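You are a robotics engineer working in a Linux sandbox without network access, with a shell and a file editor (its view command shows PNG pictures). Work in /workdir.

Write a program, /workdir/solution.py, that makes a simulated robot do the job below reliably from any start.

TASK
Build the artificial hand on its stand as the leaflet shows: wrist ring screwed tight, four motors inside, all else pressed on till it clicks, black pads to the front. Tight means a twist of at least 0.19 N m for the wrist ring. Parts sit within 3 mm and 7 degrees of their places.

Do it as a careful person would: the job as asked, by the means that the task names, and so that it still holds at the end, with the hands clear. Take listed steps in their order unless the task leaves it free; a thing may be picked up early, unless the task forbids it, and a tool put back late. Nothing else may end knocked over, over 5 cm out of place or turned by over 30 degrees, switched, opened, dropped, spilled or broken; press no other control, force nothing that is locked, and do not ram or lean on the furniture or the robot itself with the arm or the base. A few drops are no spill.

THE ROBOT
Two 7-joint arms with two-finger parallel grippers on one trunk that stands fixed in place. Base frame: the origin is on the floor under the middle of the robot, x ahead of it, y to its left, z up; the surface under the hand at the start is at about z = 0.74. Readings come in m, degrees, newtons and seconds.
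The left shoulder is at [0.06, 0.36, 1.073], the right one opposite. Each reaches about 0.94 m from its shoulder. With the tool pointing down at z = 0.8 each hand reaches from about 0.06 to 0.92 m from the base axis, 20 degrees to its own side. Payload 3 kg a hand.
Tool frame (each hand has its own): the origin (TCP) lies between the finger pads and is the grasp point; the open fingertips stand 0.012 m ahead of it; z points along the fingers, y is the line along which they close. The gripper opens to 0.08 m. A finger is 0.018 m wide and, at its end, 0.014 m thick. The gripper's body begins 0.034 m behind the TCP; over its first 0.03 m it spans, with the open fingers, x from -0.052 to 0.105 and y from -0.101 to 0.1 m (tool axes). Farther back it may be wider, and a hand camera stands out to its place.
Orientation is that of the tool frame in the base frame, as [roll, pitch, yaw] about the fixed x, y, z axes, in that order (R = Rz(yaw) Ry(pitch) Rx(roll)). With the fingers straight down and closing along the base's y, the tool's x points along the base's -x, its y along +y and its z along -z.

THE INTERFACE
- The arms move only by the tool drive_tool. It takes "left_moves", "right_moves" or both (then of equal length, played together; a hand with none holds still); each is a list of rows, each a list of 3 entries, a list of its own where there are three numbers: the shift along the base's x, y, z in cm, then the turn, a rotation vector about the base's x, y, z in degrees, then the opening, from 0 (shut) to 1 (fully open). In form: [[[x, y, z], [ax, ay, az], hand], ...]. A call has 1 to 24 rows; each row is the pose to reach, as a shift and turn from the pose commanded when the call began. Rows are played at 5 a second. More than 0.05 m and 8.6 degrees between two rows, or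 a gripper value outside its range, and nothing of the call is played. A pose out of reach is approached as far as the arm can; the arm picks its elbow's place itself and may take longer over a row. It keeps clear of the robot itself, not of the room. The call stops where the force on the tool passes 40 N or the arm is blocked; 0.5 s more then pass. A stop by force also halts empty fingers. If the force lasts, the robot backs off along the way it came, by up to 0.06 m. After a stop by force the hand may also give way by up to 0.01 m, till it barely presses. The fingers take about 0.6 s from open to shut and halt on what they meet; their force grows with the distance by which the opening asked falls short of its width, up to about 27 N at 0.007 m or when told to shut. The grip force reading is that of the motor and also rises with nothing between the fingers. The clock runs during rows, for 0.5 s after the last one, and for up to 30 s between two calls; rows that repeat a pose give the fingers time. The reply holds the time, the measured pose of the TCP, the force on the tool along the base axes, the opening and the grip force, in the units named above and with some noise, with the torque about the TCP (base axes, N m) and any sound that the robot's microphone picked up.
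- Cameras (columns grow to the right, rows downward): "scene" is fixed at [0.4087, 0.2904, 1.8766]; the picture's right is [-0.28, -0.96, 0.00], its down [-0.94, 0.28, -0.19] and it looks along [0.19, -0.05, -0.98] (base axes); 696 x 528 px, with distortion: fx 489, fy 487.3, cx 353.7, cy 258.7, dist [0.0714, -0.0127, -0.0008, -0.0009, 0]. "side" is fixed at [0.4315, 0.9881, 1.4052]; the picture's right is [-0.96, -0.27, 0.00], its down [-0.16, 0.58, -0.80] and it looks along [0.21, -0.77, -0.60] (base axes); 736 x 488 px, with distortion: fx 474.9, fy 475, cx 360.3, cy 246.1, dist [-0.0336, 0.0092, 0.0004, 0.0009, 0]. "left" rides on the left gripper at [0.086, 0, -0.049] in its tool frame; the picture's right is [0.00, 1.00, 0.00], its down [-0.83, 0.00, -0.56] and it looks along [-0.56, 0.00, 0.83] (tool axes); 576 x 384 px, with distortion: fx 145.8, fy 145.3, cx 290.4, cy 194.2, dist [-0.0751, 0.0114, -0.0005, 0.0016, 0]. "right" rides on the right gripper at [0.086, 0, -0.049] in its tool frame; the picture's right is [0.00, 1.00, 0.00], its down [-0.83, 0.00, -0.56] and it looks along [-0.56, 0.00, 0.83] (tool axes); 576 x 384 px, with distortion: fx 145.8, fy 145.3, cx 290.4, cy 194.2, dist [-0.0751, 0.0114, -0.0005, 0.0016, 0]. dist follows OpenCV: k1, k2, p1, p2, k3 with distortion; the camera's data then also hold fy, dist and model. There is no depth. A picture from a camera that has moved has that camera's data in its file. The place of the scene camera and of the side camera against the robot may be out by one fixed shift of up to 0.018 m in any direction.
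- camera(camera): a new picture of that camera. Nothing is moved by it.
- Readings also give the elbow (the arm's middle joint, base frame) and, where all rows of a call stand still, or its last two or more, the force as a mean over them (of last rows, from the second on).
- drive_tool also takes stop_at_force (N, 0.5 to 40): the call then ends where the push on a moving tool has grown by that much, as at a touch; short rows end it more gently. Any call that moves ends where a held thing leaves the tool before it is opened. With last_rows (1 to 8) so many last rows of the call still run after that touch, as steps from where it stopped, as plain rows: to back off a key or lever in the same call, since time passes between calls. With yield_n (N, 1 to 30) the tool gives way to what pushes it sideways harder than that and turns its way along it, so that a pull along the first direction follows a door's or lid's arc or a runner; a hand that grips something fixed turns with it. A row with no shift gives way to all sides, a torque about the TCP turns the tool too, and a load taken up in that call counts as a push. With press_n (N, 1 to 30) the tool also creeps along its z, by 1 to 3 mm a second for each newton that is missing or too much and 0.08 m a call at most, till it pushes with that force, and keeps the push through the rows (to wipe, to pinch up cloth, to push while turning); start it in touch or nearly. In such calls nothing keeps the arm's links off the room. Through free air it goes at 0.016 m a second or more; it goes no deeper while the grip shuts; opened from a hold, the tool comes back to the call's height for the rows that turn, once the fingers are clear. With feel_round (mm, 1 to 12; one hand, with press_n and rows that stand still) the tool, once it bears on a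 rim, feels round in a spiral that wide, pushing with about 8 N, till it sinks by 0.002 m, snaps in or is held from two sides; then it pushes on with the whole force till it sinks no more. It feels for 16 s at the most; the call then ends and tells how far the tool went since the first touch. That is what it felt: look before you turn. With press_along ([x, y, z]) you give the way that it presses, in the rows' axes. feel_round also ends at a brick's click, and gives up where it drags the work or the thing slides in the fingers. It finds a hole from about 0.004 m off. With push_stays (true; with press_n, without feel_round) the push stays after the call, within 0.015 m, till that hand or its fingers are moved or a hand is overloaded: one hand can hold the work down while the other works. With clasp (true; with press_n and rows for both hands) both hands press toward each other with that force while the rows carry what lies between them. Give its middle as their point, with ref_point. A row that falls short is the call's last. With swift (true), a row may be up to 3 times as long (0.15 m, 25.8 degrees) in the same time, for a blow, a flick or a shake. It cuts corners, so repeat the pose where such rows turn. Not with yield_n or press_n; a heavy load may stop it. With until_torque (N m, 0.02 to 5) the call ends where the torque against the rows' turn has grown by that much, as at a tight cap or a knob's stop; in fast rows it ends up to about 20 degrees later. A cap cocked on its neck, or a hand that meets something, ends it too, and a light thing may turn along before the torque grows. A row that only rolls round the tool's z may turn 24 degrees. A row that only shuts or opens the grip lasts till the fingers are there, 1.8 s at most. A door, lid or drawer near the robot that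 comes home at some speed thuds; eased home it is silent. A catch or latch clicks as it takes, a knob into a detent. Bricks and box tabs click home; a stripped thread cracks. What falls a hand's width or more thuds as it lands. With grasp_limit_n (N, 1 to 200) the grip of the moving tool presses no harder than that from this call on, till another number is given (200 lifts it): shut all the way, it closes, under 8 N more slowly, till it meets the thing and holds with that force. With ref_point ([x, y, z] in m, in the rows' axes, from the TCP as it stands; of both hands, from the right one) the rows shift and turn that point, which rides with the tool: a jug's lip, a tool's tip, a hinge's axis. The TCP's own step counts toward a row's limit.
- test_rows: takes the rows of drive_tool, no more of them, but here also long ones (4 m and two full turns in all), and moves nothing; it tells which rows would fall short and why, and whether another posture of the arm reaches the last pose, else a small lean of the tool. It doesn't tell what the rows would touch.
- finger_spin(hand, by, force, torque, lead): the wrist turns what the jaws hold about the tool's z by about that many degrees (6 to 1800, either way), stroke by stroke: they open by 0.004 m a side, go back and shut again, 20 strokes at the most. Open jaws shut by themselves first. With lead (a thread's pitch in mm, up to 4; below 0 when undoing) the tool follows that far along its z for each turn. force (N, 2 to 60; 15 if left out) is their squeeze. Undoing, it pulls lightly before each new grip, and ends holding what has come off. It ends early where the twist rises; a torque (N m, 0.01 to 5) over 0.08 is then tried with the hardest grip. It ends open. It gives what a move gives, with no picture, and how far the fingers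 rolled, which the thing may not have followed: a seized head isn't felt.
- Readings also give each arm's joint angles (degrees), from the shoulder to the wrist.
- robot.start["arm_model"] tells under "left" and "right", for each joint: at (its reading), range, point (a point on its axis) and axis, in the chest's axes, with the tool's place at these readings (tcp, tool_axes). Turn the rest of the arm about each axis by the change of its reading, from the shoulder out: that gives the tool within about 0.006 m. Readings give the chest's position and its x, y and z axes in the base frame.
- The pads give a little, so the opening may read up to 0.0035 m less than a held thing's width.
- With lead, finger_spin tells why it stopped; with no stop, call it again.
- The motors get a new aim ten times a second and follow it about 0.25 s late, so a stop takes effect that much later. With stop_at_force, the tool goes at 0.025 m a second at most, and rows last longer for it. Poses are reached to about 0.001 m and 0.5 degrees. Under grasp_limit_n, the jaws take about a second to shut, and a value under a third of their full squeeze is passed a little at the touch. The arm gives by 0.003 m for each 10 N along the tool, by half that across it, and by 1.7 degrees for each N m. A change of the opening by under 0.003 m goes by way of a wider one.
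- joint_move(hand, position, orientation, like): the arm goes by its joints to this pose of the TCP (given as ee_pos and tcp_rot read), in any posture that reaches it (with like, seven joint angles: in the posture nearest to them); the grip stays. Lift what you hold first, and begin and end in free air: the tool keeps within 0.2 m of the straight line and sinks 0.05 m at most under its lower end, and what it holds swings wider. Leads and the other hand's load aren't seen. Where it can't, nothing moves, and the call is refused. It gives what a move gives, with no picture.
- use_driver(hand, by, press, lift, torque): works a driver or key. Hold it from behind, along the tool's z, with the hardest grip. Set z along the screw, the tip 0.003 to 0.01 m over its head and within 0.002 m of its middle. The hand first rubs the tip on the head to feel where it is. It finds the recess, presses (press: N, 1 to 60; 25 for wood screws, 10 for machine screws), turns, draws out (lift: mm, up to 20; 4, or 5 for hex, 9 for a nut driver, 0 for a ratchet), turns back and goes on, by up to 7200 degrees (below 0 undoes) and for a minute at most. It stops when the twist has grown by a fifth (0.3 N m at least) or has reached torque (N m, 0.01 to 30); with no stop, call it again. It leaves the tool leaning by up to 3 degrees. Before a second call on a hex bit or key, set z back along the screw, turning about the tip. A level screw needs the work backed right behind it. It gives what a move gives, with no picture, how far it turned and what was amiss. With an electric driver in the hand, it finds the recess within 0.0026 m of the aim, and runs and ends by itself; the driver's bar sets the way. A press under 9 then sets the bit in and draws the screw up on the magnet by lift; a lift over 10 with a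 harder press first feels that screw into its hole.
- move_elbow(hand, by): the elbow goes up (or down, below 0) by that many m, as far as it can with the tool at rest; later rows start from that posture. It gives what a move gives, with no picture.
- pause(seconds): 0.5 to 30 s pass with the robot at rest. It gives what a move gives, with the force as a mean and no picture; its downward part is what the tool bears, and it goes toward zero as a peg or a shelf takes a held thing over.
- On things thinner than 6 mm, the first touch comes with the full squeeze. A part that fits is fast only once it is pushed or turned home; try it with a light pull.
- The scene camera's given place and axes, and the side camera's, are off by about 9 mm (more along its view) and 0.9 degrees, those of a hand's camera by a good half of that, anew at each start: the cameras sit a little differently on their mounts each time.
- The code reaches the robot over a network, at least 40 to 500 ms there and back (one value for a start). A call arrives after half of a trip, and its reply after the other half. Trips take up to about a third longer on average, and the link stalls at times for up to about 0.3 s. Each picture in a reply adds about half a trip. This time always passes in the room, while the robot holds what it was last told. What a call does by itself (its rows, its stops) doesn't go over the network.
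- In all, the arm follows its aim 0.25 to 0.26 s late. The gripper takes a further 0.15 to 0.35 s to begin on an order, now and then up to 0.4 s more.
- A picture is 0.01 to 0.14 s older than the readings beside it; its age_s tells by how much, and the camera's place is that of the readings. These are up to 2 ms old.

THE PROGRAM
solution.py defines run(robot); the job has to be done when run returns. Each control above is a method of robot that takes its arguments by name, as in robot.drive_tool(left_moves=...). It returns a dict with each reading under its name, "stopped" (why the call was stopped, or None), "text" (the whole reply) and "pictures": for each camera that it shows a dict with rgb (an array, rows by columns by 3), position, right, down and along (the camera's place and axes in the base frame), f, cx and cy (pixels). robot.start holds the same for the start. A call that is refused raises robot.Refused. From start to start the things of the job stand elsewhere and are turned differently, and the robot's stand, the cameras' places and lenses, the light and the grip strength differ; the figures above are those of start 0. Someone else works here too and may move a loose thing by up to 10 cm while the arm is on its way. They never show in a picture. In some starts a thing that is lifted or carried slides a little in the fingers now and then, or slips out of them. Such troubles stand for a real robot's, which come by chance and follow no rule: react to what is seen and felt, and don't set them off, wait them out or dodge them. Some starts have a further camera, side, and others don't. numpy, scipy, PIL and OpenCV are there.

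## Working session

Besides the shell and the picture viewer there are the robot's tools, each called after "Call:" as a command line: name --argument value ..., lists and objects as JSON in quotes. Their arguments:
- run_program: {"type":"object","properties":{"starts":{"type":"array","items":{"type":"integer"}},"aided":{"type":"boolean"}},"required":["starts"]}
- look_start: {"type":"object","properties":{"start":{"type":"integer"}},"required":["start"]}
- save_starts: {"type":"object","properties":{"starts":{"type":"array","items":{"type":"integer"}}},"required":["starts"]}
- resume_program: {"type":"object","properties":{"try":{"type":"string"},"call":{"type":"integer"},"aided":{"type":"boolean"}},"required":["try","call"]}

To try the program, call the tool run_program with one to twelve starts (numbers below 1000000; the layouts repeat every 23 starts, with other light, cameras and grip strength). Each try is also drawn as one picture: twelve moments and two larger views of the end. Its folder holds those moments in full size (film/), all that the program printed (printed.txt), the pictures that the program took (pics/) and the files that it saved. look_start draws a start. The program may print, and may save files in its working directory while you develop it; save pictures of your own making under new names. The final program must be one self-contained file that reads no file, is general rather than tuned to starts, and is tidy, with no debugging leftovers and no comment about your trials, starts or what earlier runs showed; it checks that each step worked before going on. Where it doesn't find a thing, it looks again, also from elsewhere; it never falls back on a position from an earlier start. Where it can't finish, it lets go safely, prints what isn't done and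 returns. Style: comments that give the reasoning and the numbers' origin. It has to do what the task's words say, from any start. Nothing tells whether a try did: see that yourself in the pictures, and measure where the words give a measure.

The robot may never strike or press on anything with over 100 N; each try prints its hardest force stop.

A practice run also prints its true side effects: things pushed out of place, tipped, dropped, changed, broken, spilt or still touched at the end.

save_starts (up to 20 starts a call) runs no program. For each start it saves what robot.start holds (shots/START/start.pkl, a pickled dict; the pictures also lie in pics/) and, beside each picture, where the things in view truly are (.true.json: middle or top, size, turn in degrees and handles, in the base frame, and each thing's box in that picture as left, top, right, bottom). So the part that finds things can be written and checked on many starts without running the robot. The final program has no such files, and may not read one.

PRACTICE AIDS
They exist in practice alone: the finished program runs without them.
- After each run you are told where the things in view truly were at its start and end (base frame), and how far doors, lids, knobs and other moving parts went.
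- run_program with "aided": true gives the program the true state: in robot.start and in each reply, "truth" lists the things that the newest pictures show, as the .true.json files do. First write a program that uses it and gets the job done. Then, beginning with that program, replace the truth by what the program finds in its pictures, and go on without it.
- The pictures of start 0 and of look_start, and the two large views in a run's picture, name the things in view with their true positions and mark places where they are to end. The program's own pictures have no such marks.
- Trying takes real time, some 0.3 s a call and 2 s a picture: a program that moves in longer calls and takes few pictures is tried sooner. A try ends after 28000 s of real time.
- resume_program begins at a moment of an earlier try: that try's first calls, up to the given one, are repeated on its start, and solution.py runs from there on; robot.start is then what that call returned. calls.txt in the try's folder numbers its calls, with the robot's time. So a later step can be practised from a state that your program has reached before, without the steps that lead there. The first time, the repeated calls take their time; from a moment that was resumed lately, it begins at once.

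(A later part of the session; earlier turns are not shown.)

```bash
cd /workdir/src; cat 30_shapes.py 40_views.py 45_kinds.py
```

```text
# ------------------------------------------------------------------------------------------
# Shapes. A thing is a set of convex pieces, each of one material.
# ------------------------------------------------------------------------------------------

def rect(z, half_x, half_y, radius=0, x=0, y=0):
    """Corners of a level rectangle, rounded by `radius`."""
    arc = np.radians([0, 45, 90]) if radius else [0]
    return [(x + a * (half_x - radius + radius * np.cos(t)), y + b * (half_y - radius + radius * np.sin(t)), z)
            for a in (-1, 1) for b in (-1, 1) for t in arc]


def block(z0, z1, half_x, half_y, radius=0, x=0, y=0):
    return rect(z0, half_x, half_y, radius, x, y) + rect(z1, half_x, half_y, radius, x, y)


def circle(z, radius, x=0, sides=20):
    radius *= 1 + (np.pi / sides) ** 2 / 3  # so that the polygon is as wide as the circle on average
    return [(x + radius * np.cos(t), radius * np.sin(t), z) for t in np.arange(sides) * 2 * np.pi / sides]


def rod(z0, z1, radius, x=0, sides=20):
    return circle(z0, radius, x, sides) + circle(z1, radius, x, sides)


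def peg(z0, z1, x=0, y=0, half_x=3.3, half_y=4.4):
    return 'steel', block(z0, z1 - 0.8, half_x, half_y, 0, x, y) + rect(z1, half_x - 0.8, half_y - 0.8, 0, x, y)


class Shape:
    """Convex pieces, given as (material, corners in mm)."""

    def __init__(self, pieces):
        self.materials = np.array([material for material, _ in pieces] + ['none'])
        self.pieces = [np.array(corners, float) * MM for _, corners in pieces]
        self.hulls = [ConvexHull(corners) for corners in self.pieces]
        self.first_plane, planes, edges, edge_planes, edge_piece = [], [], [], [], []
        for k, hull in enumerate(self.hulls):
            rounded = np.round(hull.equations * [1e3, 1e3, 1e3, 1e5])
            _, kept, face = np.unique(rounded, axis=0, return_index=True, return_inverse=True)
            face = face.ravel() + len(planes)
            for f, (triangle, neighbours) in enumerate(zip(hull.simplices, hull.neighbors)):
                for corner, other in enumerate(neighbours):
                    if other > f and face[f] != face[other]:
                        edges.append(hull.points[np.delete(triangle, corner)])
                        edge_planes.append((face[f], face[other]))
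                        edge_piece.append(k)
            self.first_plane.append(len(planes))
            planes.extend(hull.equations[kept])
        self.planes, self.edges = np.array(planes), np.array(edges)
        self.edge_planes, self.edge_piece = np.array(edge_planes), np.array(edge_piece)
        self.corners = np.vstack(self.pieces)
        self.middle = (self.corners.min(0) + self.corners.max(0)) / 2
        self.radius = np.linalg.norm(self.corners - self.middle, axis=1).max()

    def cast(self, origin, rays):
        """The piece that each ray meets first (-1: none), and after how many of its lengths."""
        rate = (rays @ self.planes[:, :3].T).astype(np.float32)
        rate[rate == 0] = 1e-12
        t = -(self.planes[:, :3] @ origin + self.planes[:, 3]).astype(np.float32) / rate
        enter = np.maximum.reduceat(np.where(rate < 0, t, -np.inf), self.first_plane, 1)
        leave = np.minimum.reduceat(np.where(rate > 0, t, np.inf), self.first_plane, 1)
        enter = np.where((enter < leave) & (enter > 0), enter, np.inf)
        t = enter.min(1)
        return np.where(np.isfinite(t), enter.argmin(1), -1), t

    def depth_inside(self, points):
        """How deep each point lies in the shape; below 0 outside."""
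        return -np.maximum.reduceat(points @ self.planes[:, :3].T + self.planes[:, 3], self.first_plane, 1).min(1)

    def outline(self, eye, step):
        """Points, `step` apart, where one material ends as seen from `eye`.

        Also gives the outward direction at each, and the materials inside and outside.
        """
        facing = self.planes[:, :3] @ eye + self.planes[:, 3] > 0
        edge = np.flatnonzero(facing[self.edge_planes[:, 0]] != facing[self.edge_planes[:, 1]])
        a, b = self.edges[edge, 0], self.edges[edge, 1]
        across = np.cross(b - a, a - eye)
        length = np.linalg.norm(across, axis=1) / np.linalg.norm(a - eye, axis=1)
        ends = np.cumsum(length)
        at = np.arange(step / 2, ends[-1], step)
        i = np.searchsorted(ends, at)
        points = b[i] - ((ends[i] - at) / length[i])[:, None] * (b - a)[i]
        outward, edge = unit(across[i]), edge[i]
        outward *= np.sign((outward * self.planes[self.edge_planes[edge], :3].sum(1)).sum(1))[:, None]
        inner, _ = self.cast(eye, points - 0.3 * MM * outward - eye)
        outer, t = self.cast(eye, points + 0.4 * MM * outward - eye)
        seen = (inner == self.edge_piece[edge]) & (self.materials[inner] != self.materials[outer])
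        seen &= t > 1 - 4 * MM / np.linalg.norm(points - eye, axis=1)
        return points[seen], outward[seen], self.materials[inner[seen]], self.materials[outer[seen]]

    def wire(self, spacing):
        """Points along the edges, at most `spacing` apart."""
        points = np.vstack([np.linspace(a, b, 2 + int(np.linalg.norm(b - a) / spacing)) for a, b in self.edges])
        return points[np.unique(np.round(points / MM), axis=0, return_index=True)[1]]

    def skin(self, spacing):
        """Points spread evenly over the outside, one for each `spacing` squared: places, normals, materials."""
        triangles = np.vstack([hull.points[hull.simplices] for hull in self.hulls])
        normals = np.vstack([hull.equations[:, :3] for hull in self.hulls])
        materials = np.repeat(self.materials[:-1], [len(hull.simplices) for hull in self.hulls])
        sides = triangles[:, 1:] - triangles[:, :1]
        ends = np.cumsum(np.linalg.norm(np.cross(sides[:, 0], sides[:, 1]), axis=1) / 2)
        i = np.searchsorted(ends, np.arange(spacing ** 2 / 2, ends[-1], spacing ** 2))
        weights = np.arange(len(i))[:, None] * [0.7548777, 0.5698403] % 1  # a sequence that fills a square evenly
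        weights = np.where(weights.sum(1, keepdims=True) > 1, 1 - weights, weights)
        points = triangles[i, 0] + (weights[..., None] * sides[i]).sum(1)
        outside = self.depth_inside(points + 0.02 * MM * normals[i]) < 0
        return points[outside], normals[i][outside], materials[i][outside]


# The sizes were measured by fitting these outlines to close pictures of each part. A part's own
# frame has its origin under the foot, z up and the black pad towards -y; the thumb is on the +x side.
PITCH = 21  # between the fingers, and between the motors
ROW = (np.arange(4) - 1.5) * PITCH
KNUCKLES = (19.8, 23.8, 26.8, 23.8)  # tops of the bar's four blocks

LABEL = ('black', block(11, 12.3, 21.5, 5.5, y=-44.2))  # the word FRONT on the stand's plate
STAND = Shape([
    ('steel', rod(0, 11, 59.5, sides=40) + circle(12, 58.5, sides=40)),
    ('steel', rod(12, 36, 19)), ('steel', rod(36, 51, 14.2)), peg(51, 74, half_x=9, half_y=6), LABEL])
RING = Shape([('blue', rod(0, 20, 22, sides=24)), ('any', rod(-0.05, 20.05, 15, sides=24))])
PALM = Shape([
    ('white', rect(0, 24.6, 13.9, 4) + rect(33.7, 42.8, 16, 4) + rect(69, 43.6, 15.4, 4)
     + rect(72.4, 43.4, 14.6, 4) + rect(74.8, 41, 12.2, 2)),
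    ('black', rect(17.4, 18, 3, y=-15.2) + rect(37.4, 32, 3, y=-15.2) + rect(65.3, 33.7, 3, y=-15.2)),
    ('dark', block(33, 55, 19.7, 11.15, y=24.15)), ('black', block(54, 55.05, 16.9, 7, y=25.5)),  # battery pocket
    ('white', block(25.3, 31, 19.55, 12, 3, 49.55, -3.1) + rect(32.5, 18, 10.5, 2, 49.55, -3.1)
     + rect(5, 2, 10, 0, 29, -3.1)), peg(32.5, 42.4, 58.4, -3.1)]  # the thumb's ledge
    + [('black', rod(73.8, 74.85, 6.2, x, 12)) for x in ROW])
MOTOR = Shape([('mirror', rod(0, 22.5, 6, sides=16)), ('gold', rod(22.5, 33, 6, sides=16) + circle(34, 5, sides=16))])
BAR = Shape([
    ('dark', rect(0, 41.8, 12.8, 1.5) + block(2.1, 16.5, 43.9, 14.9, 3) + rect(18.6, 41.8, 12.8, 1.5)),
    ('black', block(3.1, 15, 38.8, 2.35, y=-15.25))]
    + [('dark', block(17.6, top, 9.2, 10, x=x)) for x, top in zip(ROW, KNUCKLES)]
    + [peg(top, top + 9.9, x) for x, top in zip(ROW, KNUCKLES)])
BATTERY = Shape([('orange', block(0, 45, 16, 6.2)), ('black', block(22, 37, 13, 6.4))])
THUMB_LINK = Shape([
    ('yellow', rect(0, 8.8, 8.8, 1.5) + block(1.5, 11, 10.3, 10.3, 2.5)),
    ('yellow', rect(11, 10.3, 10.3, 2.5) + rect(32, 10.2, 10.3, 2.5, 11) + rect(33.5, 8.7, 8.8, 1.5, 11)),
    peg(33.5, 43.8, 12), ('black', rect(13.9, 7.1, 1.5, 0, 1.3, -9.9) + rect(27.6, 7.1, 1.5, 0, 9.4, -9.9))])
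THUMB_TIP = Shape([
    ('yellow', block(0, 9, 10, 10, 2)),
    ('yellow', rect(9, 10, 10, 2) + rect(23.7, 10, 9.75, 2, y=-1.25) + rect(31.2, 10, 9.7, 2, y=-4.5)
     + rect(34.2, 9.5, 5.9, 2, y=-7.6) + rect(35.8, 8, 2.4, 1, y=-8.4)),
    ('black', rect(14.3, 7, 1.5, y=-10.6) + rect(32.1, 7, 1.5, y=-12.8))])
LINK = Shape([
    ('white', rect(0, 7.5, 7.5, 1.5) + block(1.5, 37, 9, 9, 2.5) + rect(40, 7.5, 7.5, 1.5)),
    peg(40, 50), ('black', block(14, 34, 6, 1.8, y=-8.8))])
TIP = Shape([
    ('white', block(0, 10.7, 8.7, 8.5, 2)),
    ('white', rect(10.7, 8.7, 8.5, 2) + rect(26.3, 8.7, 8.5, 2, y=-1.2) + rect(33.5, 8.6, 7.7, 2, y=-3.9)
     + rect(40.8, 6.8, 6.6, 2, y=-6.4) + rect(43.6, 4.3, 3.2, 1, y=-8)),
    ('black', rect(14.3, 5.3, 1.5, y=-8.9) + rect(40.3, 5.3, 1.5, y=-13.2))])


def finger_pieces(opening):
    """Both fingers in the tool frame: they reach 12 mm past the TCP and widen towards the gripper's body."""
    pieces = []
    for side in (-1, 1):
        inner = opening / MM / 2
        pieces += [('robot', block(-9, 12, 9, 7, y=side * (inner + 7))),
                   ('robot', rect(-9, 9.5, 7, y=side * (inner + 9)) + block(-34, -20, 10.5, 8, y=side * (inner + 20)))]
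    return pieces


# The rest of the hand in the tool frame, measured with the other hand's camera.
HAND_PIECES = [
    ('robot', rect(-34, 19, 101, 10) + rect(-95, 31, 101, 15) + rect(-105, 31, 80, 15)),  # body
    ('robot', block(-82, -45, 11, 16, x=-41)),  # plug
    ('robot', rod(-175, -105, 46, sides=16)), ('robot', block(-160, -115, 25, 30, 10, y=-62))]  # wrist
CAMERA_PIECES = [('robot', rect(-48, 3, 14, x=94) + rect(-68, 18, 14, x=93) + rect(-84, 3, 14, x=90)),
                 ('robot', block(-100, -84, 3, 10, x=32) + block(-80, -64, 3, 10, x=80))]

FINGERS = Shape(finger_pieces(2 * MM)).wire(5 * MM)
BODY = np.vstack([Shape(HAND_PIECES[:2] + CAMERA_PIECES).wire(8 * MM), Shape(HAND_PIECES[2:]).wire(20 * MM),
                  [(x * MM, y * MM, -34 * MM) for x in (-2, 6, 14, 22) for y in range(-96, 97, 8)]])  # and its face
BODY_SKIN = np.vstack([BODY, Shape(HAND_PIECES + CAMERA_PIECES).skin(8 * MM)[0]])


def finger_points(openings):
    """Points of both fingers, for one opening or for many."""
    return FINGERS + (np.asarray(openings)[..., None, None] / 2 - MM) * np.sign(FINGERS * [0, 1, 0])
# ------------------------------------------------------------------------------------------
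# Pictures of the hand cameras, and the fit of a shape's outline to their edges
# ------------------------------------------------------------------------------------------

class Camera:
    """The camera on one hand. `error` is how it truly sits on its mount, found from its own pictures."""

    def __init__(self, arm):
        self.arm = arm
        picture = arm.link.robot.start['pictures'][arm.side]
        self.size = np.array(picture['rgb'].shape[1::-1])
        self.matrix = np.array([[picture['f'], 0, picture['cx']], [0, picture['fy'], picture['cy']], [0, 0, 1]])
        self.distortion = np.array(picture['dist'], float)
        self.error = np.eye(4)
        self.mounts = []
        self.table_colour = None
        self.hand_depths = {}
        columns, rows = np.meshgrid(*map(np.arange, self.size))
        self.rays = self.directions(np.stack([columns, rows], -1)).astype(np.float32)

    def directions(self, pixels):
        flat = cv2.undistortPointsIter(pixels.reshape(-1, 1, 2).astype(float), self.matrix, self.distortion,
                                       None, None, (cv2.TERM_CRITERIA_COUNT, 20, 0))[:, 0]
        return unit(np.c_[flat, np.ones(len(flat))]).reshape(pixels.shape[:-1] + (3,))

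    def project(self, points):
        """Pixels of points in the camera's frame. Points behind it land far outside the picture."""
        depth = np.maximum(points[..., 2], 1 * MM)
        x, y = points[..., 0] / depth, points[..., 1] / depth
        k1, k2, p1, p2, k3 = self.distortion.tolist()
        (fx, _, cx), (_, fy, cy), _ = self.matrix.tolist()
        r2 = np.minimum(x * x + y * y, 25)
        scale = 1 + r2 * (k1 + r2 * (k2 + r2 * k3))
        return np.stack([fx * (x * scale + 2 * p1 * x * y + p2 * (r2 + 2 * x * x)) + cx,
                         fy * (y * scale + 2 * p2 * x * y + p1 * (r2 + 2 * y * y)) + cy], -1)

    @property
    def mount(self):
        """The camera's stated pose in the tool frame, averaged over the rounded readings."""
        mean = np.mean(self.mounts, 0)
        return frame(square_up(mean[:3, :3]), mean[:3, 3])

    def hand_depth(self, width):
        """For each pixel, the distance to the hand itself; endless where the view is free."""
        key = round(width / MM)
        if key not in self.hand_depths:
            hand, pose = Shape(finger_pieces(key * MM) + HAND_PIECES[:1]), self.mount @ self.error
            rays = self.rays[::2, ::2] @ pose[:3, :3].T
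            depth = hand.cast(pose[:3, 3], rays.reshape(-1, 3))[1].reshape(rays.shape[:2])
            depth = ndimage.minimum_filter(depth, 5)  # a margin for the blur and the model's roughness
            self.hand_depths[key] = cv2.resize(depth, tuple(self.size), interpolation=cv2.INTER_NEAREST)
        return self.hand_depths[key]

    def shoot(self):
        picture = self.arm.link.call('camera', camera=self.arm.side)['pictures'][self.arm.side]
        view = View(self, picture)
        self.mounts.append(inverse(self.arm.pose) @ view.stated)
        return view


class View:
    def __init__(self, camera, picture):
        self.camera, self.rgb, self.width = camera, picture['rgb'], camera.arm.width
        axes = np.array([picture['right'], picture['down'], picture['along']]).T
        self.stated = frame(square_up(axes), picture['position'])

    @property
    def pose(self):
        return self.stated @ self.camera.error

    @property
    def tool(self):
        return self.stated @ inverse(self.camera.mount)

    def locate(self, points, depth=None):
        """Where points of the base frame show: flat pixel index, distance, and whether they are in sight."""
        pose = self.pose.astype(np.float32)
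        local = (points.astype(np.float32) - pose[:3, 3]) @ pose[:3, :3]
        pixels = np.rint(self.camera.project(local)).astype(int)
        column, row = pixels[..., 0], pixels[..., 1]
        width, height = self.camera.size
        inside = (column > 2) & (row > 2) & (column < width - 3) & (row < height - 3)
        index = np.where(inside, row * width + column, 0)
< truncated lines 267-325 >
...little and no single picture count too much."""
    weights = weights / (1 + (offsets / (reach / 3)) ** 2)
    return weights * min(1, 60 / max(weights.sum(), 1e-9))


def moved_about(pose, centre, step):
    """A pose after a small step, given in the base's axes and turning about `centre`."""
    return shift(*centre) @ nudge(step) @ shift(*-centre) @ pose


def fit_outline(shape, pose, views, others=(), spread=(10, 10, 10, 10, 10, 20), reaches=(4, 3, 2, 2, 1.5), axes=np.eye(3)):
    """Moves a shape until its outline lies on the edges of the pictures.

    `spread` tells how far it may be off along and about `axes`, in mm and degrees. Returns the
    pose, and the share of the outline that has an edge within a pixel.
    """
    basis = np.kron(np.eye(2), axes) * np.r_[np.array(spread[:3]) * MM, np.radians(spread[3:])]
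    gone, support = np.zeros(6), 0
    for reach in reaches:
        centre = carry(pose, shape.middle[None])[0]
        normal, right, near = np.eye(6), -gone, []
        for view in views:
            points, rates, offsets, weights = measure_outline(shape, pose, view, reach, others)
            rows = np.c_[rates, np.cross(points - centre, rates)] @ basis
            near.extend((np.abs(offsets) < 1) * weights)
            weights = trust(offsets, weights, reach)
            normal, right = normal + rows.T @ (weights[:, None] * rows), right + rows.T @ (weights * offsets)
        step = np.linalg.solve(normal, right)
        pose, gone, support = moved_about(pose, centre, basis @ step), gone + step, np.sum(near) / (len(near) + 5)
    return pose, support


def match_features(views):
    """Rays that meet the same feature in two pictures: the numbers of both views, and both rays in their cameras."""
    sift, features = cv2.SIFT_create(contrastThreshold=0.02, enable_precise_upscale=True), {}
    for k, view in enumerate(views):
        free = ndimage.binary_erosion(np.isinf(view.camera.hand_depth(view.width)), iterations=10)
        marks, codes = sift.detectAndCompute(cv2.cvtColor(view.rgb, cv2.COLOR_RGB2GRAY), free.astype(np.uint8))
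        small = [n for n, mark in enumerate(marks) if mark.size < 8]  # large blobs shift with the perspective
        if len(small) > 5:
            features[k] = view.camera.directions(np.array([marks[n].pt for n in small])), codes[small]
    numbers, rays = [], []
    for i, j in itertools.combinations(features, 2):
        if 0.02 < distance(views[i].pose, views[j].pose) < 0.45:
            for best, second in cv2.BFMatcher().knnMatch(features[i][1], features[j][1], k=2):
                if best.distance < 0.7 * second.distance:
                    numbers.append((i, j))
                    rays.append((features[i][0][best.queryIdx], features[j][0][best.trainIdx]))
    if len(numbers) < 100:
        raise Trouble('the pictures have too little in common to calibrate the cameras')
    return np.array(numbers), np.array(rays)


def meet_rays(views, numbers, rays):
    """For pairs of rays: by how many pixels they miss each other, where they come closest, and if that is well defined."""
    poses = np.array([view.pose for view in views])[numbers]
    (o1, o2), (d1, d2) = poses[..., :3, 3].swapaxes(0, 1), (poses[..., :3, :3] @ rays[..., None])[..., 0].swapaxes(0, 1)
    n1, n2, across = np.cross(o2 - o1, d1), np.cross(o2 - o1, d2), np.cross(d1, d2)
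    gaps = views[0].camera.matrix[0, 0] * (n1 * d2).sum(1) / np.sqrt((n1 ** 2).sum(1) + (n2 ** 2).sum(1))
    sine = np.maximum(np.linalg.norm(across, axis=1), 1e-6)
    spans = np.array([(n2 * across).sum(1), (n1 * across).sum(1)]) / sine ** 2
    return gaps, o1 + spans[0, :, None] * d1, (sine > 0.1) & (spans.min(0) > 0.06)


MOUNT_SPREAD = np.r_[[5 * MM] * 3, np.radians([0.5] * 3)]  # of a hand camera, from the robot's description


def calibrate_on_features(cameras, views):
    """Finds how the cameras sit on their mounts, so that matched rays meet. Returns where they meet."""
    numbers, rays = match_features(views)
    gaps, _, defined = meet_rays(views, numbers, rays)
    likely = defined & (np.abs(gaps) < 12)  # a mount three spreads off shifts a near feature that far
    numbers, rays = numbers[likely], rays[likely]

    def misses(steps):
        for camera, step in zip(cameras, steps.reshape(-1, 6)):
            camera.error = nudge(step * MOUNT_SPREAD)
        return np.r_[meet_rays(views, numbers, rays)[0], 0.1 * steps]

    def descend(steps):
        for tolerance in (1.5, 0.6, 0.25):  # pixels
            result = least_squares(misses, steps, loss='cauchy', f_scale=tolerance, max_nfev=15)
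            steps = result.x
        return result

    # Half of the matches are wrong, so the search can get stuck: it starts from several guesses.
    guesses = np.random.default_rng(0).normal(size=(3, 6 * len(cameras)))
    misses(min(map(descend, np.r_[0 * guesses[:1], guesses, -guesses]), key=lambda result: result.cost).x)
    for camera in cameras:
        camera.hand_depths.clear()
    gaps, points, _ = meet_rays(views, numbers, rays)
    return points[np.abs(gaps) < 0.6]


def calibrate_on_things(cameras, things):
    """Refines the cameras' mounts together with the poses of things, from the outlines in their pictures."""
    size = 6 * len(cameras)
    # What stands on the table keeps its height, which fixes the cameras' height too. In a rack, motors stand 2 mm higher.
    grounded = [thing.foot < TABLE + 4 * MM and thing.kind.name != 'motor' for thing in things]
    spreads = [[0.01, 0.01, 1e-5 if fixed else 0.01, 1e-5, 1e-5, 0.3] for fixed in grounded]
    for thing, fixed in zip(things, grounded):
        thing.pose = raised(thing.pose, (TABLE - thing.foot) * fixed)
    for reach in (2.5, 2, 1.5, 1.5):
        prior = np.r_[np.tile(MOUNT_SPREAD, len(cameras)), np.ravel(spreads)]
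        normal, right = np.diag(prior ** -2), np.zeros(len(prior))
        for k, thing in enumerate(things):
            for view in thing.views:
                others = [other for other in things if other is not thing]
                points, rates, offsets, weights = measure_outline(thing.shape, thing.pose, view, reach, others)
                axes, eye = view.pose[:3, :3], view.pose[:3, 3]
                rows = np.c_[-rates @ axes, -np.cross(points - eye, rates) @ axes, rates, np.cross(points - thing.middle, rates)]
                index = np.r_[6 * cameras.index(view.camera) + np.arange(6), size + 6 * k + np.arange(6)]
                weights = trust(offsets, weights, reach)
                normal[np.ix_(index, index)] += rows.T @ (weights[:, None] * rows)
                right[index] += rows.T @ (weights * offsets)
        steps = np.linalg.solve(normal, right).reshape(-1, 6)
        for camera, step in zip(cameras, steps):
            camera.error = camera.error @ nudge(step)
        for thing, step in zip(things, steps[len(cameras):]):
            thing.pose = moved_about(thing.pose, thing.middle, step)
# ------------------------------------------------------------------------------------------
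# The kinds of parts
# ------------------------------------------------------------------------------------------

def resting_poses(shape):
    """The ways in which a shape can rest on a level plane with its middle over the origin, upright first."""
    centre = shape.skin(3 * MM)[0].mean(0)
    faces = ConvexHull(shape.corners).equations
    heights = -(faces[:, :3] @ centre + faces[:, 3])
    downs = [np.array([0, 0, -1.])]
    for face, height in sorted(zip(faces, heights), key=lambda pair: pair[1]):
        # Steady is a face on which a tilt of 9 degrees to any side leaves the centre higher.
        tilts = rotation(np.radians(9) * unit(np.cross(face[:3], np.array(list(itertools.product((-1.1, 0, 1), repeat=3))))))
        steady = ((shape.corners - centre) @ (tilts @ face[:3]).T).max(0).min() > height - 1e-5
        if steady and max(face[:3] @ down for down in downs) < np.cos(np.radians(25)):
            downs.append(face[:3])
    poses = []
    for down in downs:
        axis = np.cross(down, [0, 0, -1]) + [1e-9, 0, 0]
        pose = frame(rotation(unit(axis) * np.arccos(np.clip(-down[2], -1, 1)))) @ shift(*-shape.middle)
        poses.append(raised(pose, -carry(pose, shape.corners)[:, 2].min()))
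    return np.array(poses)


class Grips:
    """The ways to hold a part: tool poses in its frame, the widths between the pads, and what each costs.

    A hold gives a point between two opposite faces, how the closing line lies, the width in mm, and
    an extra cost if it is one for want of better.
    The hand may come from any side round the closing line, and take the point more or less deep.
    """

    def __init__(self, shape, holds):
        pad = np.array([(x, 0, z) for x in range(-8, 9, 2) for z in np.arange(-8.5, 12, 2)]) * MM
        approaches = np.array([about('y', angle) @ about('z', flip) @ DOWN @ offset(0, 0, -depth)
                               for angle in (-5, 5, *range(0, 360, 10)) for flip in (0, 180) for depth in range(0, 16, 3)])
        skin, rows = np.vstack([shape.skin(shape.radius / 9)[0], shape.corners]), []
        centre_of_mass = shape.pieces[0].mean(0)
        for centre, closing, width, *extra in holds:
            hand = Shape(finger_pieces((width + 2) * MM) + [('robot', block(-90, -31, 22, 101, x=10))])
            for pose in offset(*centre) @ closing @ approaches:
                sides = [shape.depth_inside(carry(pose, pad + [0, side * (width / 2 - 1.5) * MM, 0])) > 0 for side in (-1, 1)]
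                contact = (sides[0] & sides[1]).mean()
                points = carry(inverse(pose), skin)
                if contact > 0.08 and hand.depth_inside(points).max() < 0:
                    passed = points[(np.abs(points[:, 0]) < 11 * MM) & (points[:, 2] < 13 * MM), 1]
                    # Off the part's axis its weight, or the pressing, would turn it between the pads.
                    lever = np.linalg.norm((pose[:3, 3] - centre_of_mass)[:2])
                    rows.append((pose, width * MM, max(width * MM, 2 * np.abs(passed).max()),
                                 0.4 / contact + (lever / (15 * MM)) ** 2 + sum(extra)))
        self.poses, self.widths, self.spans, self.costs = map(np.array, zip(*rows))


class Kind:
    """`twins` are the turns that leave a part looking, and fitting, the same."""

    def __init__(self, name, shape, holds=(), count=1, twins=np.eye(4)[None], rests=None):
        self.name, self.shape, self.holds, self.count, self.twins = name, shape, holds, count, twins
        self.rests = resting_poses(shape) if rests is None else rests
        self.spacing = np.clip(shape.radius / 7, 2.5 * MM, 7 * MM)
        self.skin = shape.skin(self.spacing)
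        self.colour = shape.materials[1 if shape.materials[0] == 'mirror' else 0]
        self.latches = name not in ('wrist ring', 'motor')

    def grips(self):
        return Grips(self.shape, self.holds)


def round_rests(shape):
    """A round part stands, lies or stands on its head."""
    poses = about('x', np.array([0, 90, 180])) @ shift(*-shape.middle)
    return np.array([raised(pose, -carry(pose, shape.corners)[:, 2].min()) for pose in poses])


ANY_TURN = about('z', np.arange(0, 360, 15))
FRONT, SIDES, ENDS = np.eye(4), about('z', 90), about('x', 90)  # closing along the part's y, x or z
KINDS = {kind.name: kind for kind in (
    Kind('stand', STAND, rests=np.eye(4)[None]),
    Kind('palm', PALM, [((0, 8.55, 45), FRONT, 53.5)] + [((x, -1.4, 60), FRONT, 33.6) for x in (-25, 0, 25)]
         + [((x, -1.4, 52), FRONT, 33.6) for x in (-31, 31)]
         + [((0, y, 44), SIDES, 39.4) for y in (26, 29)] + [((0, 0, 37.4), ENDS, 74.8)]),
    Kind('knuckle bar', BAR, [((x, -1.35, 9.5), FRONT, 32.5) for x in (-21, 0, 21)]
         + [((0, y, 33), SIDES, 69.6, 8) for y in (-3, 3)]),  # by its outer pegs, should it lie on its back
    Kind('wrist ring', RING, [((0, 0, 9.5), SIDES, 44)], twins=ANY_TURN, rests=round_rests(RING)),
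    Kind('battery', BATTERY, [((0, y, z), SIDES, 32) for y, z in ((0, 22), (0, 38), (-3, 38), (3, 38))]
         + [((0, 0, 32), FRONT, 12.8)],
         twins=about('z', np.array([0, 180]))),
    Kind('thumb link', THUMB_LINK, [((5, -0.55, 20), FRONT, 21.7), ((9, -0.55, 27), FRONT, 21.7),
                                    ((12, 0, 39), FRONT, 8.8), ((5.5, 0, 21.5), about('y', 27.6) @ SIDES, 18.2)]),
    Kind('thumb tip', THUMB_TIP, [((0, -2, 21), about('x', 5), 22.4), ((0, -0.5, 19), SIDES, 20.2)]),
    Kind('motor', MOTOR, [((0, 0, z), SIDES, 12) for z in (10, 30)], 4, ANY_TURN, round_rests(MOTOR)),
    Kind('finger link', LINK, [((0, -0.8, 27), FRONT, 19.6), ((0, 0, 27), SIDES, 18)], 4),
    Kind('fingertip', TIP, [((0, -2.4, 25), about('x', 9), 19), ((0, -1.5, 24), SIDES, 17.7)], 4))}


UNKNOWN = Kind('unknown', Shape([('any', rod(0, 20, 50))]), rests=np.eye(4)[None])  # what the fingers may have met
OPEN_HAND = Kind('hand', Shape(finger_pieces(WIDEST) + HAND_PIECES[:1]), rests=np.eye(4)[None])  # as its camera sees it


class Thing:
    """A part, or the stand. `views` are the pictures that show it where it is now."""

    def __init__(self, kind, pose, views=()):
        self.kind, self.shape, self.pose, self.views = kind, kind.shape, pose, list(views)
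        self.built = False
        self.doubtful = False
        self.cleared = False  # it is known to be out of the building's way

    @property
    def middle(self):
        return carry(self.pose, self.shape.middle[None])[0]

    @property
    def loose(self):
        return bool(self.kind.holds) and not self.built

    @property
    def upright(self):
        return self.pose[2, 2] > np.cos(np.radians(10))

    @property
    def foot(self):
        return carry(self.pose, self.shape.corners)[:, 2].min()

    @property
    def top(self):
        return carry(self.pose, self.shape.corners)[:, 2].max()

    def hides(self, eye, points):
        back = inverse(self.pose)
        origin = carry(back, eye[None])[0]
        return self.shape.cast(origin, carry(back, points) - origin)[1] < 0.99


class Step:
    """A part's place in the palm's frame, and how far it goes in or on, both in mm."""

    def __init__(self, name, place, depth):
        self.kind, self.place, self.depth = KINDS[name], offset(*place), depth * MM


PALM_ON_STAND = offset(0, 0, 56)  # on the post, 36 mm high, and the tight ring


def leaflet_steps(row):
    """The leaflet's order. It leaves the order within four like parts free; `row` gives that."""
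    return ([Step('wrist ring', (0, 0, -20), 38), Step('palm', (0, 0, 0), 18)]
            + [Step('motor', (ROW[k], 0, 53), 22) for k in row]
            + [Step('knuckle bar', (0, 0, 75), 12), Step('battery', (0, 26, 37.5), 18),
               Step('thumb link', (58.4, -3.1, 32.5), 10), Step('thumb tip', (70.4, -3.1, 66), 10)]
            + [Step('finger link', (ROW[k], 0, 75 + KNUCKLES[k]), 10) for k in row]
            + [Step('fingertip', (ROW[k], 0, 115 + KNUCKLES[k]), 10) for k in row])
```

```bash
cd /workdir/src; sed -n 78,145p 40_views.py; cat 50_finding.py
```

```text
        local = (points.astype(np.float32) - pose[:3, 3]) @ pose[:3, :3]
        pixels = np.rint(self.camera.project(local)).astype(int)
        column, row = pixels[..., 0], pixels[..., 1]
        width, height = self.camera.size
        inside = (column > 2) & (row > 2) & (column < width - 3) & (row < height - 3)
        index = np.where(inside, row * width + column, 0)
        span = np.sqrt((local * local).sum(-1))
        if depth is None:
            depth = self.camera.hand_depth(self.width)
        return index, span, inside & (span < depth.ravel()[index] + 3 * MM)


def edge_offsets(view, pixels, normals, reach, inner, outer):
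    """Looks across each outline point for the nearest strong edge: its offset in pixels and a weight."""
    steps = np.arange(-reach - 1, reach + 1.01, 0.5)
    profile = 0
    for aside in (-0.6, 0.6):
        at = (pixels + aside * normals[:, ::-1] * [1, -1])[:, None] + steps[:, None] * normals[:, None]
        profile = profile + cv2.remap(view.rgb, *at.astype(np.float32).transpose(2, 0, 1), cv2.INTER_CUBIC) / 2
    change, steps = profile[:, 2:] - profile[:, :-2], steps[1:-1]
    light = change.mean(-1)
    hue = np.linalg.norm(change - light[..., None], axis=-1)
    # Next to a black piece only an edge that is dark on that side counts.
    light = np.where((inner == 'black')[:, None], np.maximum(light, 0), light)
    light = np.where((outer == 'black')[:, None], np.minimum(light, 0), light)
    strength = np.hypot(light, 2 * hue)
    peak = (strength[:, 1:-1] >= strength[:, :-2]) & (strength[:, 1:-1] > strength[:, 2:])
    merit = peak * np.sqrt(strength[:, 1:-1]) * np.exp(-0.5 * (steps[1:-1] / (0.7 * reach)) ** 2)
    k, i = merit.argmax(1) + 1, np.arange(len(pixels))
    before, top, after = strength[i, k - 1], strength[i, k], strength[i, k + 1]
    offsets = steps[k] + np.clip(0.25 * (before - after) / np.minimum(before - 2 * top + after, -1e-6), -0.5, 0.5)
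    return offsets, peak.any(1) * top ** 2 / (top ** 2 + 10 ** 2)  # the grain is a few grey levels


def measure_outline(shape, pose, view, reach, others=()):
    """Compares the outline of a shape with a picture. `others` are things that may hide it.

    Gives the outline points (base frame), how fast their offsets change as they move, the
    offsets in pixels and their weights.
    """
    camera, eye = view.camera, view.pose[:3, 3]
    own_eye = carry(inverse(pose), eye[None])[0]
    step = 2 * np.linalg.norm(own_eye - shape.middle) / camera.matrix[0, 0]
    points, outward, inner, outer = shape.outline(own_eye, max(step, shape.radius / 25))
    sunk = (inner == 'mirror') & (points[:, 2] < 11 * MM)  # a motor's foot may be hidden in a rack
    points, outward = carry(pose, points), outward @ pose[:3, :3].T
    seen = view.locate(points)[2] & ~sunk
    sight = unit(carry(pose, shape.middle[None])[0] - eye)
    for other in others:
        if np.linalg.norm(np.cross(other.middle - eye, sight)) < shape.radius + other.shape.radius:
            seen &= ~other.hides(eye, points)
    if not seen.any():
        return np.zeros((0, 3)), np.zeros((0, 3)), np.zeros(0), np.zeros(0)
    points, outward = points[seen], outward[seen]
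    probes = camera.project(carry(inverse(view.pose), points[:, None] + 1e-5 * np.eye(4, 3)))
    pixels, rates = probes[:, 3], (probes[:, :3] - probes[:, 3:]) / 1e-5
    along = (np.cross(outward, points - eye)[..., None] * rates).sum(1)
    normals = unit(along[:, ::-1] * [1, -1])
    rates = (rates * normals[:, None]).sum(2)
    sign = np.sign((rates * outward).sum(1))[:, None]
    return (points, sign * rates) + edge_offsets(view, pixels, sign * normals, reach, inner[seen], outer[seen])


def trust(offsets, weights, reach):
    """Weights that let stray edges count little and no single picture count too much."""
    weights = weights / (1 + (offsets / (reach / 3)) ** 2)
    return weights * min(1, 60 / max(weights.sum(), 1e-9))

# ------------------------------------------------------------------------------------------
# Finding things by their colours
# ------------------------------------------------------------------------------------------

# Mean and spread of (lightness, warmth, greenness), all counted from the table's colour in the same
# camera, which takes out the light and the colour cast. The spreads are two to three standard deviations.
COLOURS = {
    'table': ((0, 0.01, 0), (0.7, 0.11, 0.08)),
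    'wood': ((0, 0.87, 0.03), (0.8, 0.22, 0.08)),
    'white': ((0.3, 0.39, -0.02), (0.7, 0.16, 0.1)),
    'steel': ((0.2, 0.4, -0.02), (0.85, 0.17, 0.1)),
    'dark': ((-0.6, 0.26, -0.03), (0.65, 0.12, 0.1)),
    'black': ((-1.25, 0.34, -0.03), (0.85, 0.35, 0.2)),
    'mirror': ((-0.5, 0.3, 0), (0.9, 0.7, 0.2)),
    'blue': ((-0.5, -1.15, 0.02), (1.2, 0.75, 0.25)),
    'yellow': ((-0.2, 1.45, 0.38), (1.0, 0.75, 0.25)),
    'gold': ((-0.3, 1.6, 0.33), (1.0, 0.85, 0.25)),
    'orange': ((-0.2, 1.6, -0.02), (1.0, 0.6, 0.15)),
    'any': ((0, 0, 0), (99, 99, 99))}
SIGHT = 0.36  # beyond this a finger link is under 8 pixels wide

ORIGIN = np.array([0.2, -0.8])  # the maps cover what the arms can reach, and a margin
EXTENT = np.array([1.0, 1.8])
CELL = 2 * MM
FLAT = np.full(np.rint(EXTENT / CELL).astype(int), TABLE, np.float32)  # heights of a bare table


def colour_features(rgb):
    red, green, blue = np.moveaxis(np.log(rgb.astype(np.float32) + 8), -1, 0)
    return np.stack([(red + green + blue) / 3, red - blue, green - (red + blue) / 2], -1)


def grid(cell, height):
    x, y = (np.arange(cell / 2, size, cell) + start for start, size in zip(ORIGIN, EXTENT))
    return np.stack(np.meshgrid(x, y, [height], indexing='ij'), -1)[:, :, 0]


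def look_up(chart, points):
    """The values of a map under points; beyond the map, those of its border."""
    scale = np.float32(chart.shape[0] / EXTENT[0])
    i, j = (np.clip(((points[..., k] - np.float32(ORIGIN[k])) * scale).astype(np.int32), 0, chart.shape[k] - 1) for k in (0, 1))
    return chart[i, j]


def room_around(mask):
    """For each cell of a map, the distance to the nearest one outside the mask."""
    return cv2.distanceTransform(mask.astype(np.uint8), cv2.DIST_L2, 5) * (EXTENT[0] / mask.shape[0])


def learn_table_colour(camera, views):
    """The bare table fills most of what lies right under the camera over the work area."""
    cells = grid(5 * CELL, TABLE).reshape(-1, 3)
    cells = cells[(cells[:, 0] > 0.55) & (cells[:, 0] < 0.88)]
    colours = []
    for view in views:
        index, span, seen = view.locate(cells)
        colours.append(colour_features(view.rgb.reshape(-1, 3)[index[seen & (span < 0.28)]]))
    colours = np.vstack(colours)
    camera.table_colour = np.median(colours[colours[:, 1] < np.percentile(colours[:, 1], 70)], 0)


class Evidence:
    """One picture sorted by colour, with how well each pixel is accounted for so far (0 to 1)."""

    def __init__(self, view):
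        self.view = view
        features = colour_features(cv2.GaussianBlur(view.rgb.astype(np.float32), (3, 3), 0.6))
        features = (features - view.camera.table_colour).reshape(-1, 3).T.astype(np.float32)
        self.fits = np.empty((len(COLOURS), features.shape[1]), np.float16)
        for k, (mean, spread) in enumerate(COLOURS.values()):
            self.fits[k] = np.exp(-0.5 * sum(((f - m) / s) ** 2 for f, m, s in zip(features, mean, spread)) ** 2)
        mirror = list(COLOURS).index('mirror')  # a motor's can also takes on the colours around it
        self.fits[mirror] = np.maximum(self.fits[mirror], np.maximum(self.fit('table'), self.fit('wood')))
        self.depth = view.camera.hand_depth(view.width).ravel().copy()
        self.background = self.known = None

    def fit(self, material):
        return self.fits[list(COLOURS).index(material)]

    def set_background(self, beyond):
        """Table and racks account for their own colours; what lies beyond the table top may have any."""
        pose = self.view.pose.astype(np.float32)
        rays = self.view.camera.rays.reshape(-1, 3) @ pose[:3, :3].T
        ground = pose[:3, 3] + rays * ((TABLE - pose[2, 3]) / np.minimum(rays[:, 2:], -1e-3))
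        self.background = np.maximum(np.maximum(self.fit('table'), self.fit('wood')),
                                     np.where(look_up(beyond, ground), 0.8, 0.35)).astype(np.float32)
        self.known = self.background.copy()

    def account_for(self, thing):
        camera = inverse(thing.pose) @ self.view.pose
        middle = carry(inverse(camera), thing.shape.middle[None])[0]
        rays, span = self.view.camera.rays.reshape(-1, 3), np.linalg.norm(middle)
        cone = np.sqrt(1 - (thing.shape.radius / span) ** 2) if span > thing.shape.radius else -1
        near = np.flatnonzero(rays @ unit(middle).astype(np.float32) > cone)
        if len(near):
            piece, depth = thing.shape.cast(camera[:3, 3], rays[near] @ camera[:3, :3].T)
            front = depth < self.depth[near]
            near, colour = near[front], colour_numbers(thing.shape.materials[:-1])[piece[front]]
            self.depth[near] = depth[front]
            self.known[near] = np.maximum(self.fits[colour, near], self.background[near])

    def gain(self, kind, poses, thinning=1, afresh=False):
        """For each pose of a part: the pixels that it accounts for better than before, and all that it covers."""
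        points, normals, materials = (column[::thinning] for column in kind.skin)
        poses, eye = poses.astype(np.float32), self.view.pose[:3, 3].astype(np.float32)
        points = carry(poses, points.astype(np.float32))
        index, span, seen = self.view.locate(points, self.depth)
        facing = ((eye - points) * (normals.astype(np.float32) @ np.swapaxes(poses[:, :3, :3], 1, 2))).sum(-1)
        counted = (materials != 'any') & ~(afresh & (materials == 'black'))  # a glossy pad can pass for bare table
        area = seen * counted * np.maximum(facing, 0) / (span * (span ** 2 + 0.1 ** 2))
        area *= thinning * (kind.spacing * self.view.camera.matrix[0, 0]) ** 2
        better = self.fits[colour_numbers(materials), index] - (self.background if afresh else self.known)[index]
        return np.array([(area * better).sum(1), area @ np.where(materials == 'mirror', 0.2, 1)])


def colour_numbers(materials):
    return np.array([list(COLOURS).index(material) for material in materials])


def chart_bare_table(evidence):
    """Maps of the cells in which some picture shows the bare table, and of those that any picture shows."""
    cells = grid(CELL, TABLE)
    bare, shown = np.zeros((2,) + cells.shape[:2])
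    for item in evidence:
        window = np.ix_(*(np.abs(line - at) < SIGHT for line, at in zip((cells[:, 0, 0], cells[0, :, 1]), item.view.pose[:2, 3])))
        index, span, seen = item.view.locate(cells[window], item.depth)
        weight = (seen & (span < 1.3 * SIGHT)) / span ** 2
        bare[window] += weight * (item.fit('table')[index] > 0.5)
        shown[window] += weight
    return bare > 0.2 * shown + 1e-6, shown > 0


def nearest(evidence, point, count):
    """The pictures that show a point from nearest by."""
    ranked = []
    for k, item in enumerate(evidence):
        _, span, seen = item.view.locate(point + 12 * MM * np.r_[np.eye(3), -np.eye(3)])
        if seen.sum() >= 2 and span.mean() < SIGHT + 0.06:
            ranked.append((span.mean() / np.sqrt(seen.mean()), k))
    return [evidence[k] for _, k in sorted(ranked)[:count]]


def likely_spots(evidence, kind, area, count):
    """Where the pictures agree that something of a part's colour is, of which nothing is known yet."""
    cell, best = 2 * CELL, 0
    inside = look_up(area, grid(cell, TABLE))
    for height in (8, 18, 30, 42):
        points = grid(cell, TABLE + height * MM)[inside]
        total, weights = np.zeros((2, len(points)))
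        for item in evidence:
            near = np.flatnonzero(np.abs(points[:, 1] - item.view.pose[1, 3]) < SIGHT)
            index, span, seen = item.view.locate(points[near], item.depth)
            weight = (seen & (span < SIGHT + 0.06)) / (span ** 2 + 0.1 ** 2)
            fit = item.fit(kind.colour)[index]
            if 'black' in kind.shape.materials:
                fit = np.maximum(fit, 0.6 * item.fit('black')[index])
            total[near] += weight * (fit - item.known[index])
            weights[near] += weight
        chart = np.zeros(inside.shape)
        chart[inside] = np.maximum(total / (weights + 20), 0)  # 20 is the weight of one picture from 0.2 m
        best = np.maximum(best, ndimage.gaussian_filter(chart, kind.shape.radius / 6 / cell))
    peaks = (best == ndimage.maximum_filter(best, 2 * int(kind.shape.radius / 2 / cell) + 1)) & (best > 0.04)
    return grid(cell, TABLE)[peaks][np.argsort(-best[peaks])[:count]]


SUPPORTS = (0, 11 * MM)  # the table; a rack or the stand's plate


def best_poses(evidence, kind, spot, thorough):
    """Tries a part near a spot in all its resting poses and headings, from coarse to fine steps.

    Gives the best pose, and the best in another way of resting if that comes close. Colours alone may
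    mislead, as in a shadow; a thorough search also gives other headings and more of the runners-up.
    """
    def poses_of(trials):
        x, y, heading, support, rest = trials.T
        return frame(place=np.c_[x, y, TABLE + support]) @ about('z', heading) @ kind.rests[rest.astype(int)]

    def ranked(trials, thinning):
        poses = poses_of(trials)
        gains = sum(item.gain(kind, poses, thinning)[0] for item in evidence)
        return trials[np.argsort(-gains)], -np.sort(-gains)

    def refined(trials):
        for level, kept in ((2, 5), (4, 2), (8, 1)):
            around = np.array(list(itertools.product(*[(-1, 0, 1)] * 3, [0], [0]))) * [step, step, turn, 0, 0] / level
            trials, gains = ranked((trials[:kept, None] + around).reshape(-1, 5), 2 if level == 2 else 1)
        return gains[0], poses_of(trials[:1])[0]

    step, turn = kind.shape.radius / 4, 30
    steps = step * np.array([(i, j) for i in range(-2, 3) for j in range(-2, 3) if i * i + j * j <= 5])
    rests = range(len(kind.rests) - (kind.name == 'wrist ring'))  # no picture tells whether it is upside down
    trials = np.array([(*(spot[:2] + aside), heading, support, rest) for aside in steps for heading in range(0, 360, turn)
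                       for support in SUPPORTS for rest in rests])
    trials, gains = ranked(ranked(trials, 8)[0][:300], 2)
    if gains[0] <= 0:
        return []
    labels, tried, kept, share = np.c_[trials[:, 2] // 90 * thorough, trials[:, 3:]], *((14, 10, 0.6) if thorough else (3, 2, 0.85))
    ways = list(dict.fromkeys(map(tuple, labels)))
    ways = ways[:tried] + [way for way in ways[tried:] if way[2] == 0 and not thorough]  # standing upright is always tried
    results = sorted((refined(trials[(labels == way).all(1)]) for way in ways), key=lambda result: -result[0])
    return [pose for gain, pose in results[:kept] if gain > share * results[0][0]]


def lay_flat(kind, pose):
    """The pose tipped onto the nearest face on which the part can rest, and by how many degrees."""
    downs = (kind.twins[:, None, :3, :3] @ -kind.rests[None, :, 2, :3, None]).reshape(-1, 3) @ pose[:3, :3].T
    down = downs[downs[:, 2].argmin()]
    angle = np.arccos(np.clip(-down[2], -1, 1))
    middle = carry(pose, kind.shape.middle[None])[0]
    return moved_about(pose, middle, np.r_[0, 0, 0, angle * unit(np.cross(down, [0, 0, -1]))]), np.degrees(angle)


def settle(thing, others):
    """Fits a thing to its pictures. Unless it clearly leans, it rests on a face, which pins its tilt and height.

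    Returns the share of its outline that the pictures bear out, less a fifth if it leans.
    """
    free, free_support = fit_outline(thing.shape, thing.pose, thing.views, others, spread=(6, 6, 3, 4, 4, 15))
    thing.pose, lean = lay_flat(thing.kind, free)
    on_table = thing.foot < TABLE + 1.1 * MM
    thing.pose = raised(thing.pose, (TABLE - thing.foot) * on_table)
    thing.pose, support = fit_outline(thing.shape, thing.pose, thing.views, others, reaches=(2, 1.5),
                                      spread=(3, 3, 0 if on_table else 3, 0, 0, 10))
    if lean > 4 and support < 0.8 * free_support:
        thing.pose, support = free, 0.8 * free_support
    return support


def refit(item, kind, poses, others, **options):
    """Fits a part to one picture from several first guesses, of which the first is the likeliest.

    Edges and colours count alike. Returns the best pose, and the share of its outline that is borne out.
    """
    poses, supports = map(np.array, zip(*(fit_outline(kind.shape, pose, [item.view], others, **options) for pose in poses)))
    gains, areas = item.gain(kind, poses)
    best = (supports + gains / (areas.max() + 20) + 0.08 * (np.arange(len(poses)) == 0)).argmax()
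    return poses[best], supports[best]


SURE = 0.23  # the merit of a guess that needs no second look


class Guess(Thing):
    """A thing as some pictures suggest it."""

    def __init__(self, kind, pose, evidence, others):
        super().__init__(kind, pose, [item.view for item in evidence])
        self.evidence, self.challenged = evidence, False
        self.support = settle(self, others)

    def merit(self):
        """Joins what speaks for it: the edges along its outline, and the pixels that it accounts for.

        Real parts come to 0.2 and more. A white part on the steel plate has only its edges.
        """
        gain, area = np.array([item.gain(self.kind, self.pose[None])[:, 0] for item in self.evidence]).T
        if self.support < 0.27 or (gain / (area + 40)).min() < -0.3:
            return 0
        return self.support * (gain.sum() / (area.sum() + 20) + 0.3) * (1 if self.upright else 0.93)


def look_alikes(thing, kind):
    """The poses in which a part of some kind could be mistaken for a thing: turned by quarters or end for end."""
    if kind.holds and kind.twins is not ANY_TURN and abs(kind.shape.radius / thing.shape.radius - 1) < 0.3:
        for flip, turn in itertools.product((0, 180), range(0, 360, 90)):
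            pose = thing.pose @ shift(*thing.shape.middle) @ about('x', flip) @ about('z', turn) @ shift(*-kind.shape.middle)
            pose, lean = lay_flat(kind, pose)
            if lean < 20 and (kind is not thing.kind or flip or turn):
                yield raised(pose, thing.foot - Thing(kind, pose).foot)


def find_things(evidence, wanted, known, area):
    """Finds up to `wanted[kind]` more things of each of some kinds that have the same colour.

    Each spot is tried as every kind. The best guess is taken once it has stood up to its rivals,
    and then hides what lies behind it from the other guesses.
    """
    found, kinds = [], list(wanted)

    def lacking(kind):
        return wanted[kind] - sum(thing.kind is kind for thing in found)

    for turn in range(3):
        spots = list(likely_spots(evidence, kinds[0], area, sum(map(lacking, kinds)) + 3))
        if turn == 2:  # on the stand's plate, colour may tell too little
            plate = about('z', np.arange(0, 360, 30)) @ offset(40, 0, 0)
            spots = [spot for thing in known if thing.kind.name == 'stand' and kinds[0].colour == 'white'
                     for spot in (thing.pose @ plate)[:, :3, 3]]
        guesses = []
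        for rank, spot in enumerate(spots):
            near = nearest(evidence, spot + [0, 0, 0.025], 7)
            guesses += [Guess(kind, pose, near, known + found) for kind in filter(lacking, kinds) if near
                        for pose in best_poses(near, kind, spot, thorough=turn == 1 and rank < 2)]
        while True:
            guesses = [guess for guess in guesses if guess.merit() > 0.12
                       and not any(overlap(guess, thing) and not displaces(guess, thing) for thing in known + found)]
            best = max((guess for guess in guesses if lacking(guess.kind)), key=Guess.merit, default=None)
            if best is None:
                break
            if not best.challenged:
                rivals = [Guess(kind, pose, best.evidence, known + found) for kind in kinds for pose in look_alikes(best, kind)]
                for guess in rivals + [best]:
                    guess.challenged = True
                guesses += rivals
                continue
            guesses.remove(best)
            merit = best.merit()
            if merit > 0.19:
                unlike = [(guess.merit(), guess.kind) for guess in guesses if overlap(guess, best) and (
                    guess.kind is not best.kind or angle_between(guess.pose, best.pose @ best.kind.twins).min() > 20)]
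                # If it looks more like a kind of which all are known, one of those may be the mistake.
                for thing in known + found:
                    thing.doubtful |= any(kind is thing.kind is not best.kind and other > 1.1 * merit for other, kind in unlike)
                found.append(Thing(best.kind, best.pose, best.views))
                found[-1].doubtful = merit < max([SURE] + [1.15 * other for other, _ in unlike])
                for item in evidence:
                    item.account_for(best)
        if not any(map(lacking, kinds)):
            break
    return found


def overlap(a, b):
    points = carry(inverse(b.pose) @ a.pose, np.vstack([a.kind.skin[0], a.shape.middle]))
    return (b.shape.depth_inside(points) > 3 * MM).any()


def displaces(a, b):
    """Whether a is a large part that has fallen where b stood, and must have pushed it away."""
    return b.loose and a.kind.name in ('palm', 'knuckle bar') and a.shape.radius > 1.4 * b.shape.radius and overlap(a, b)
```

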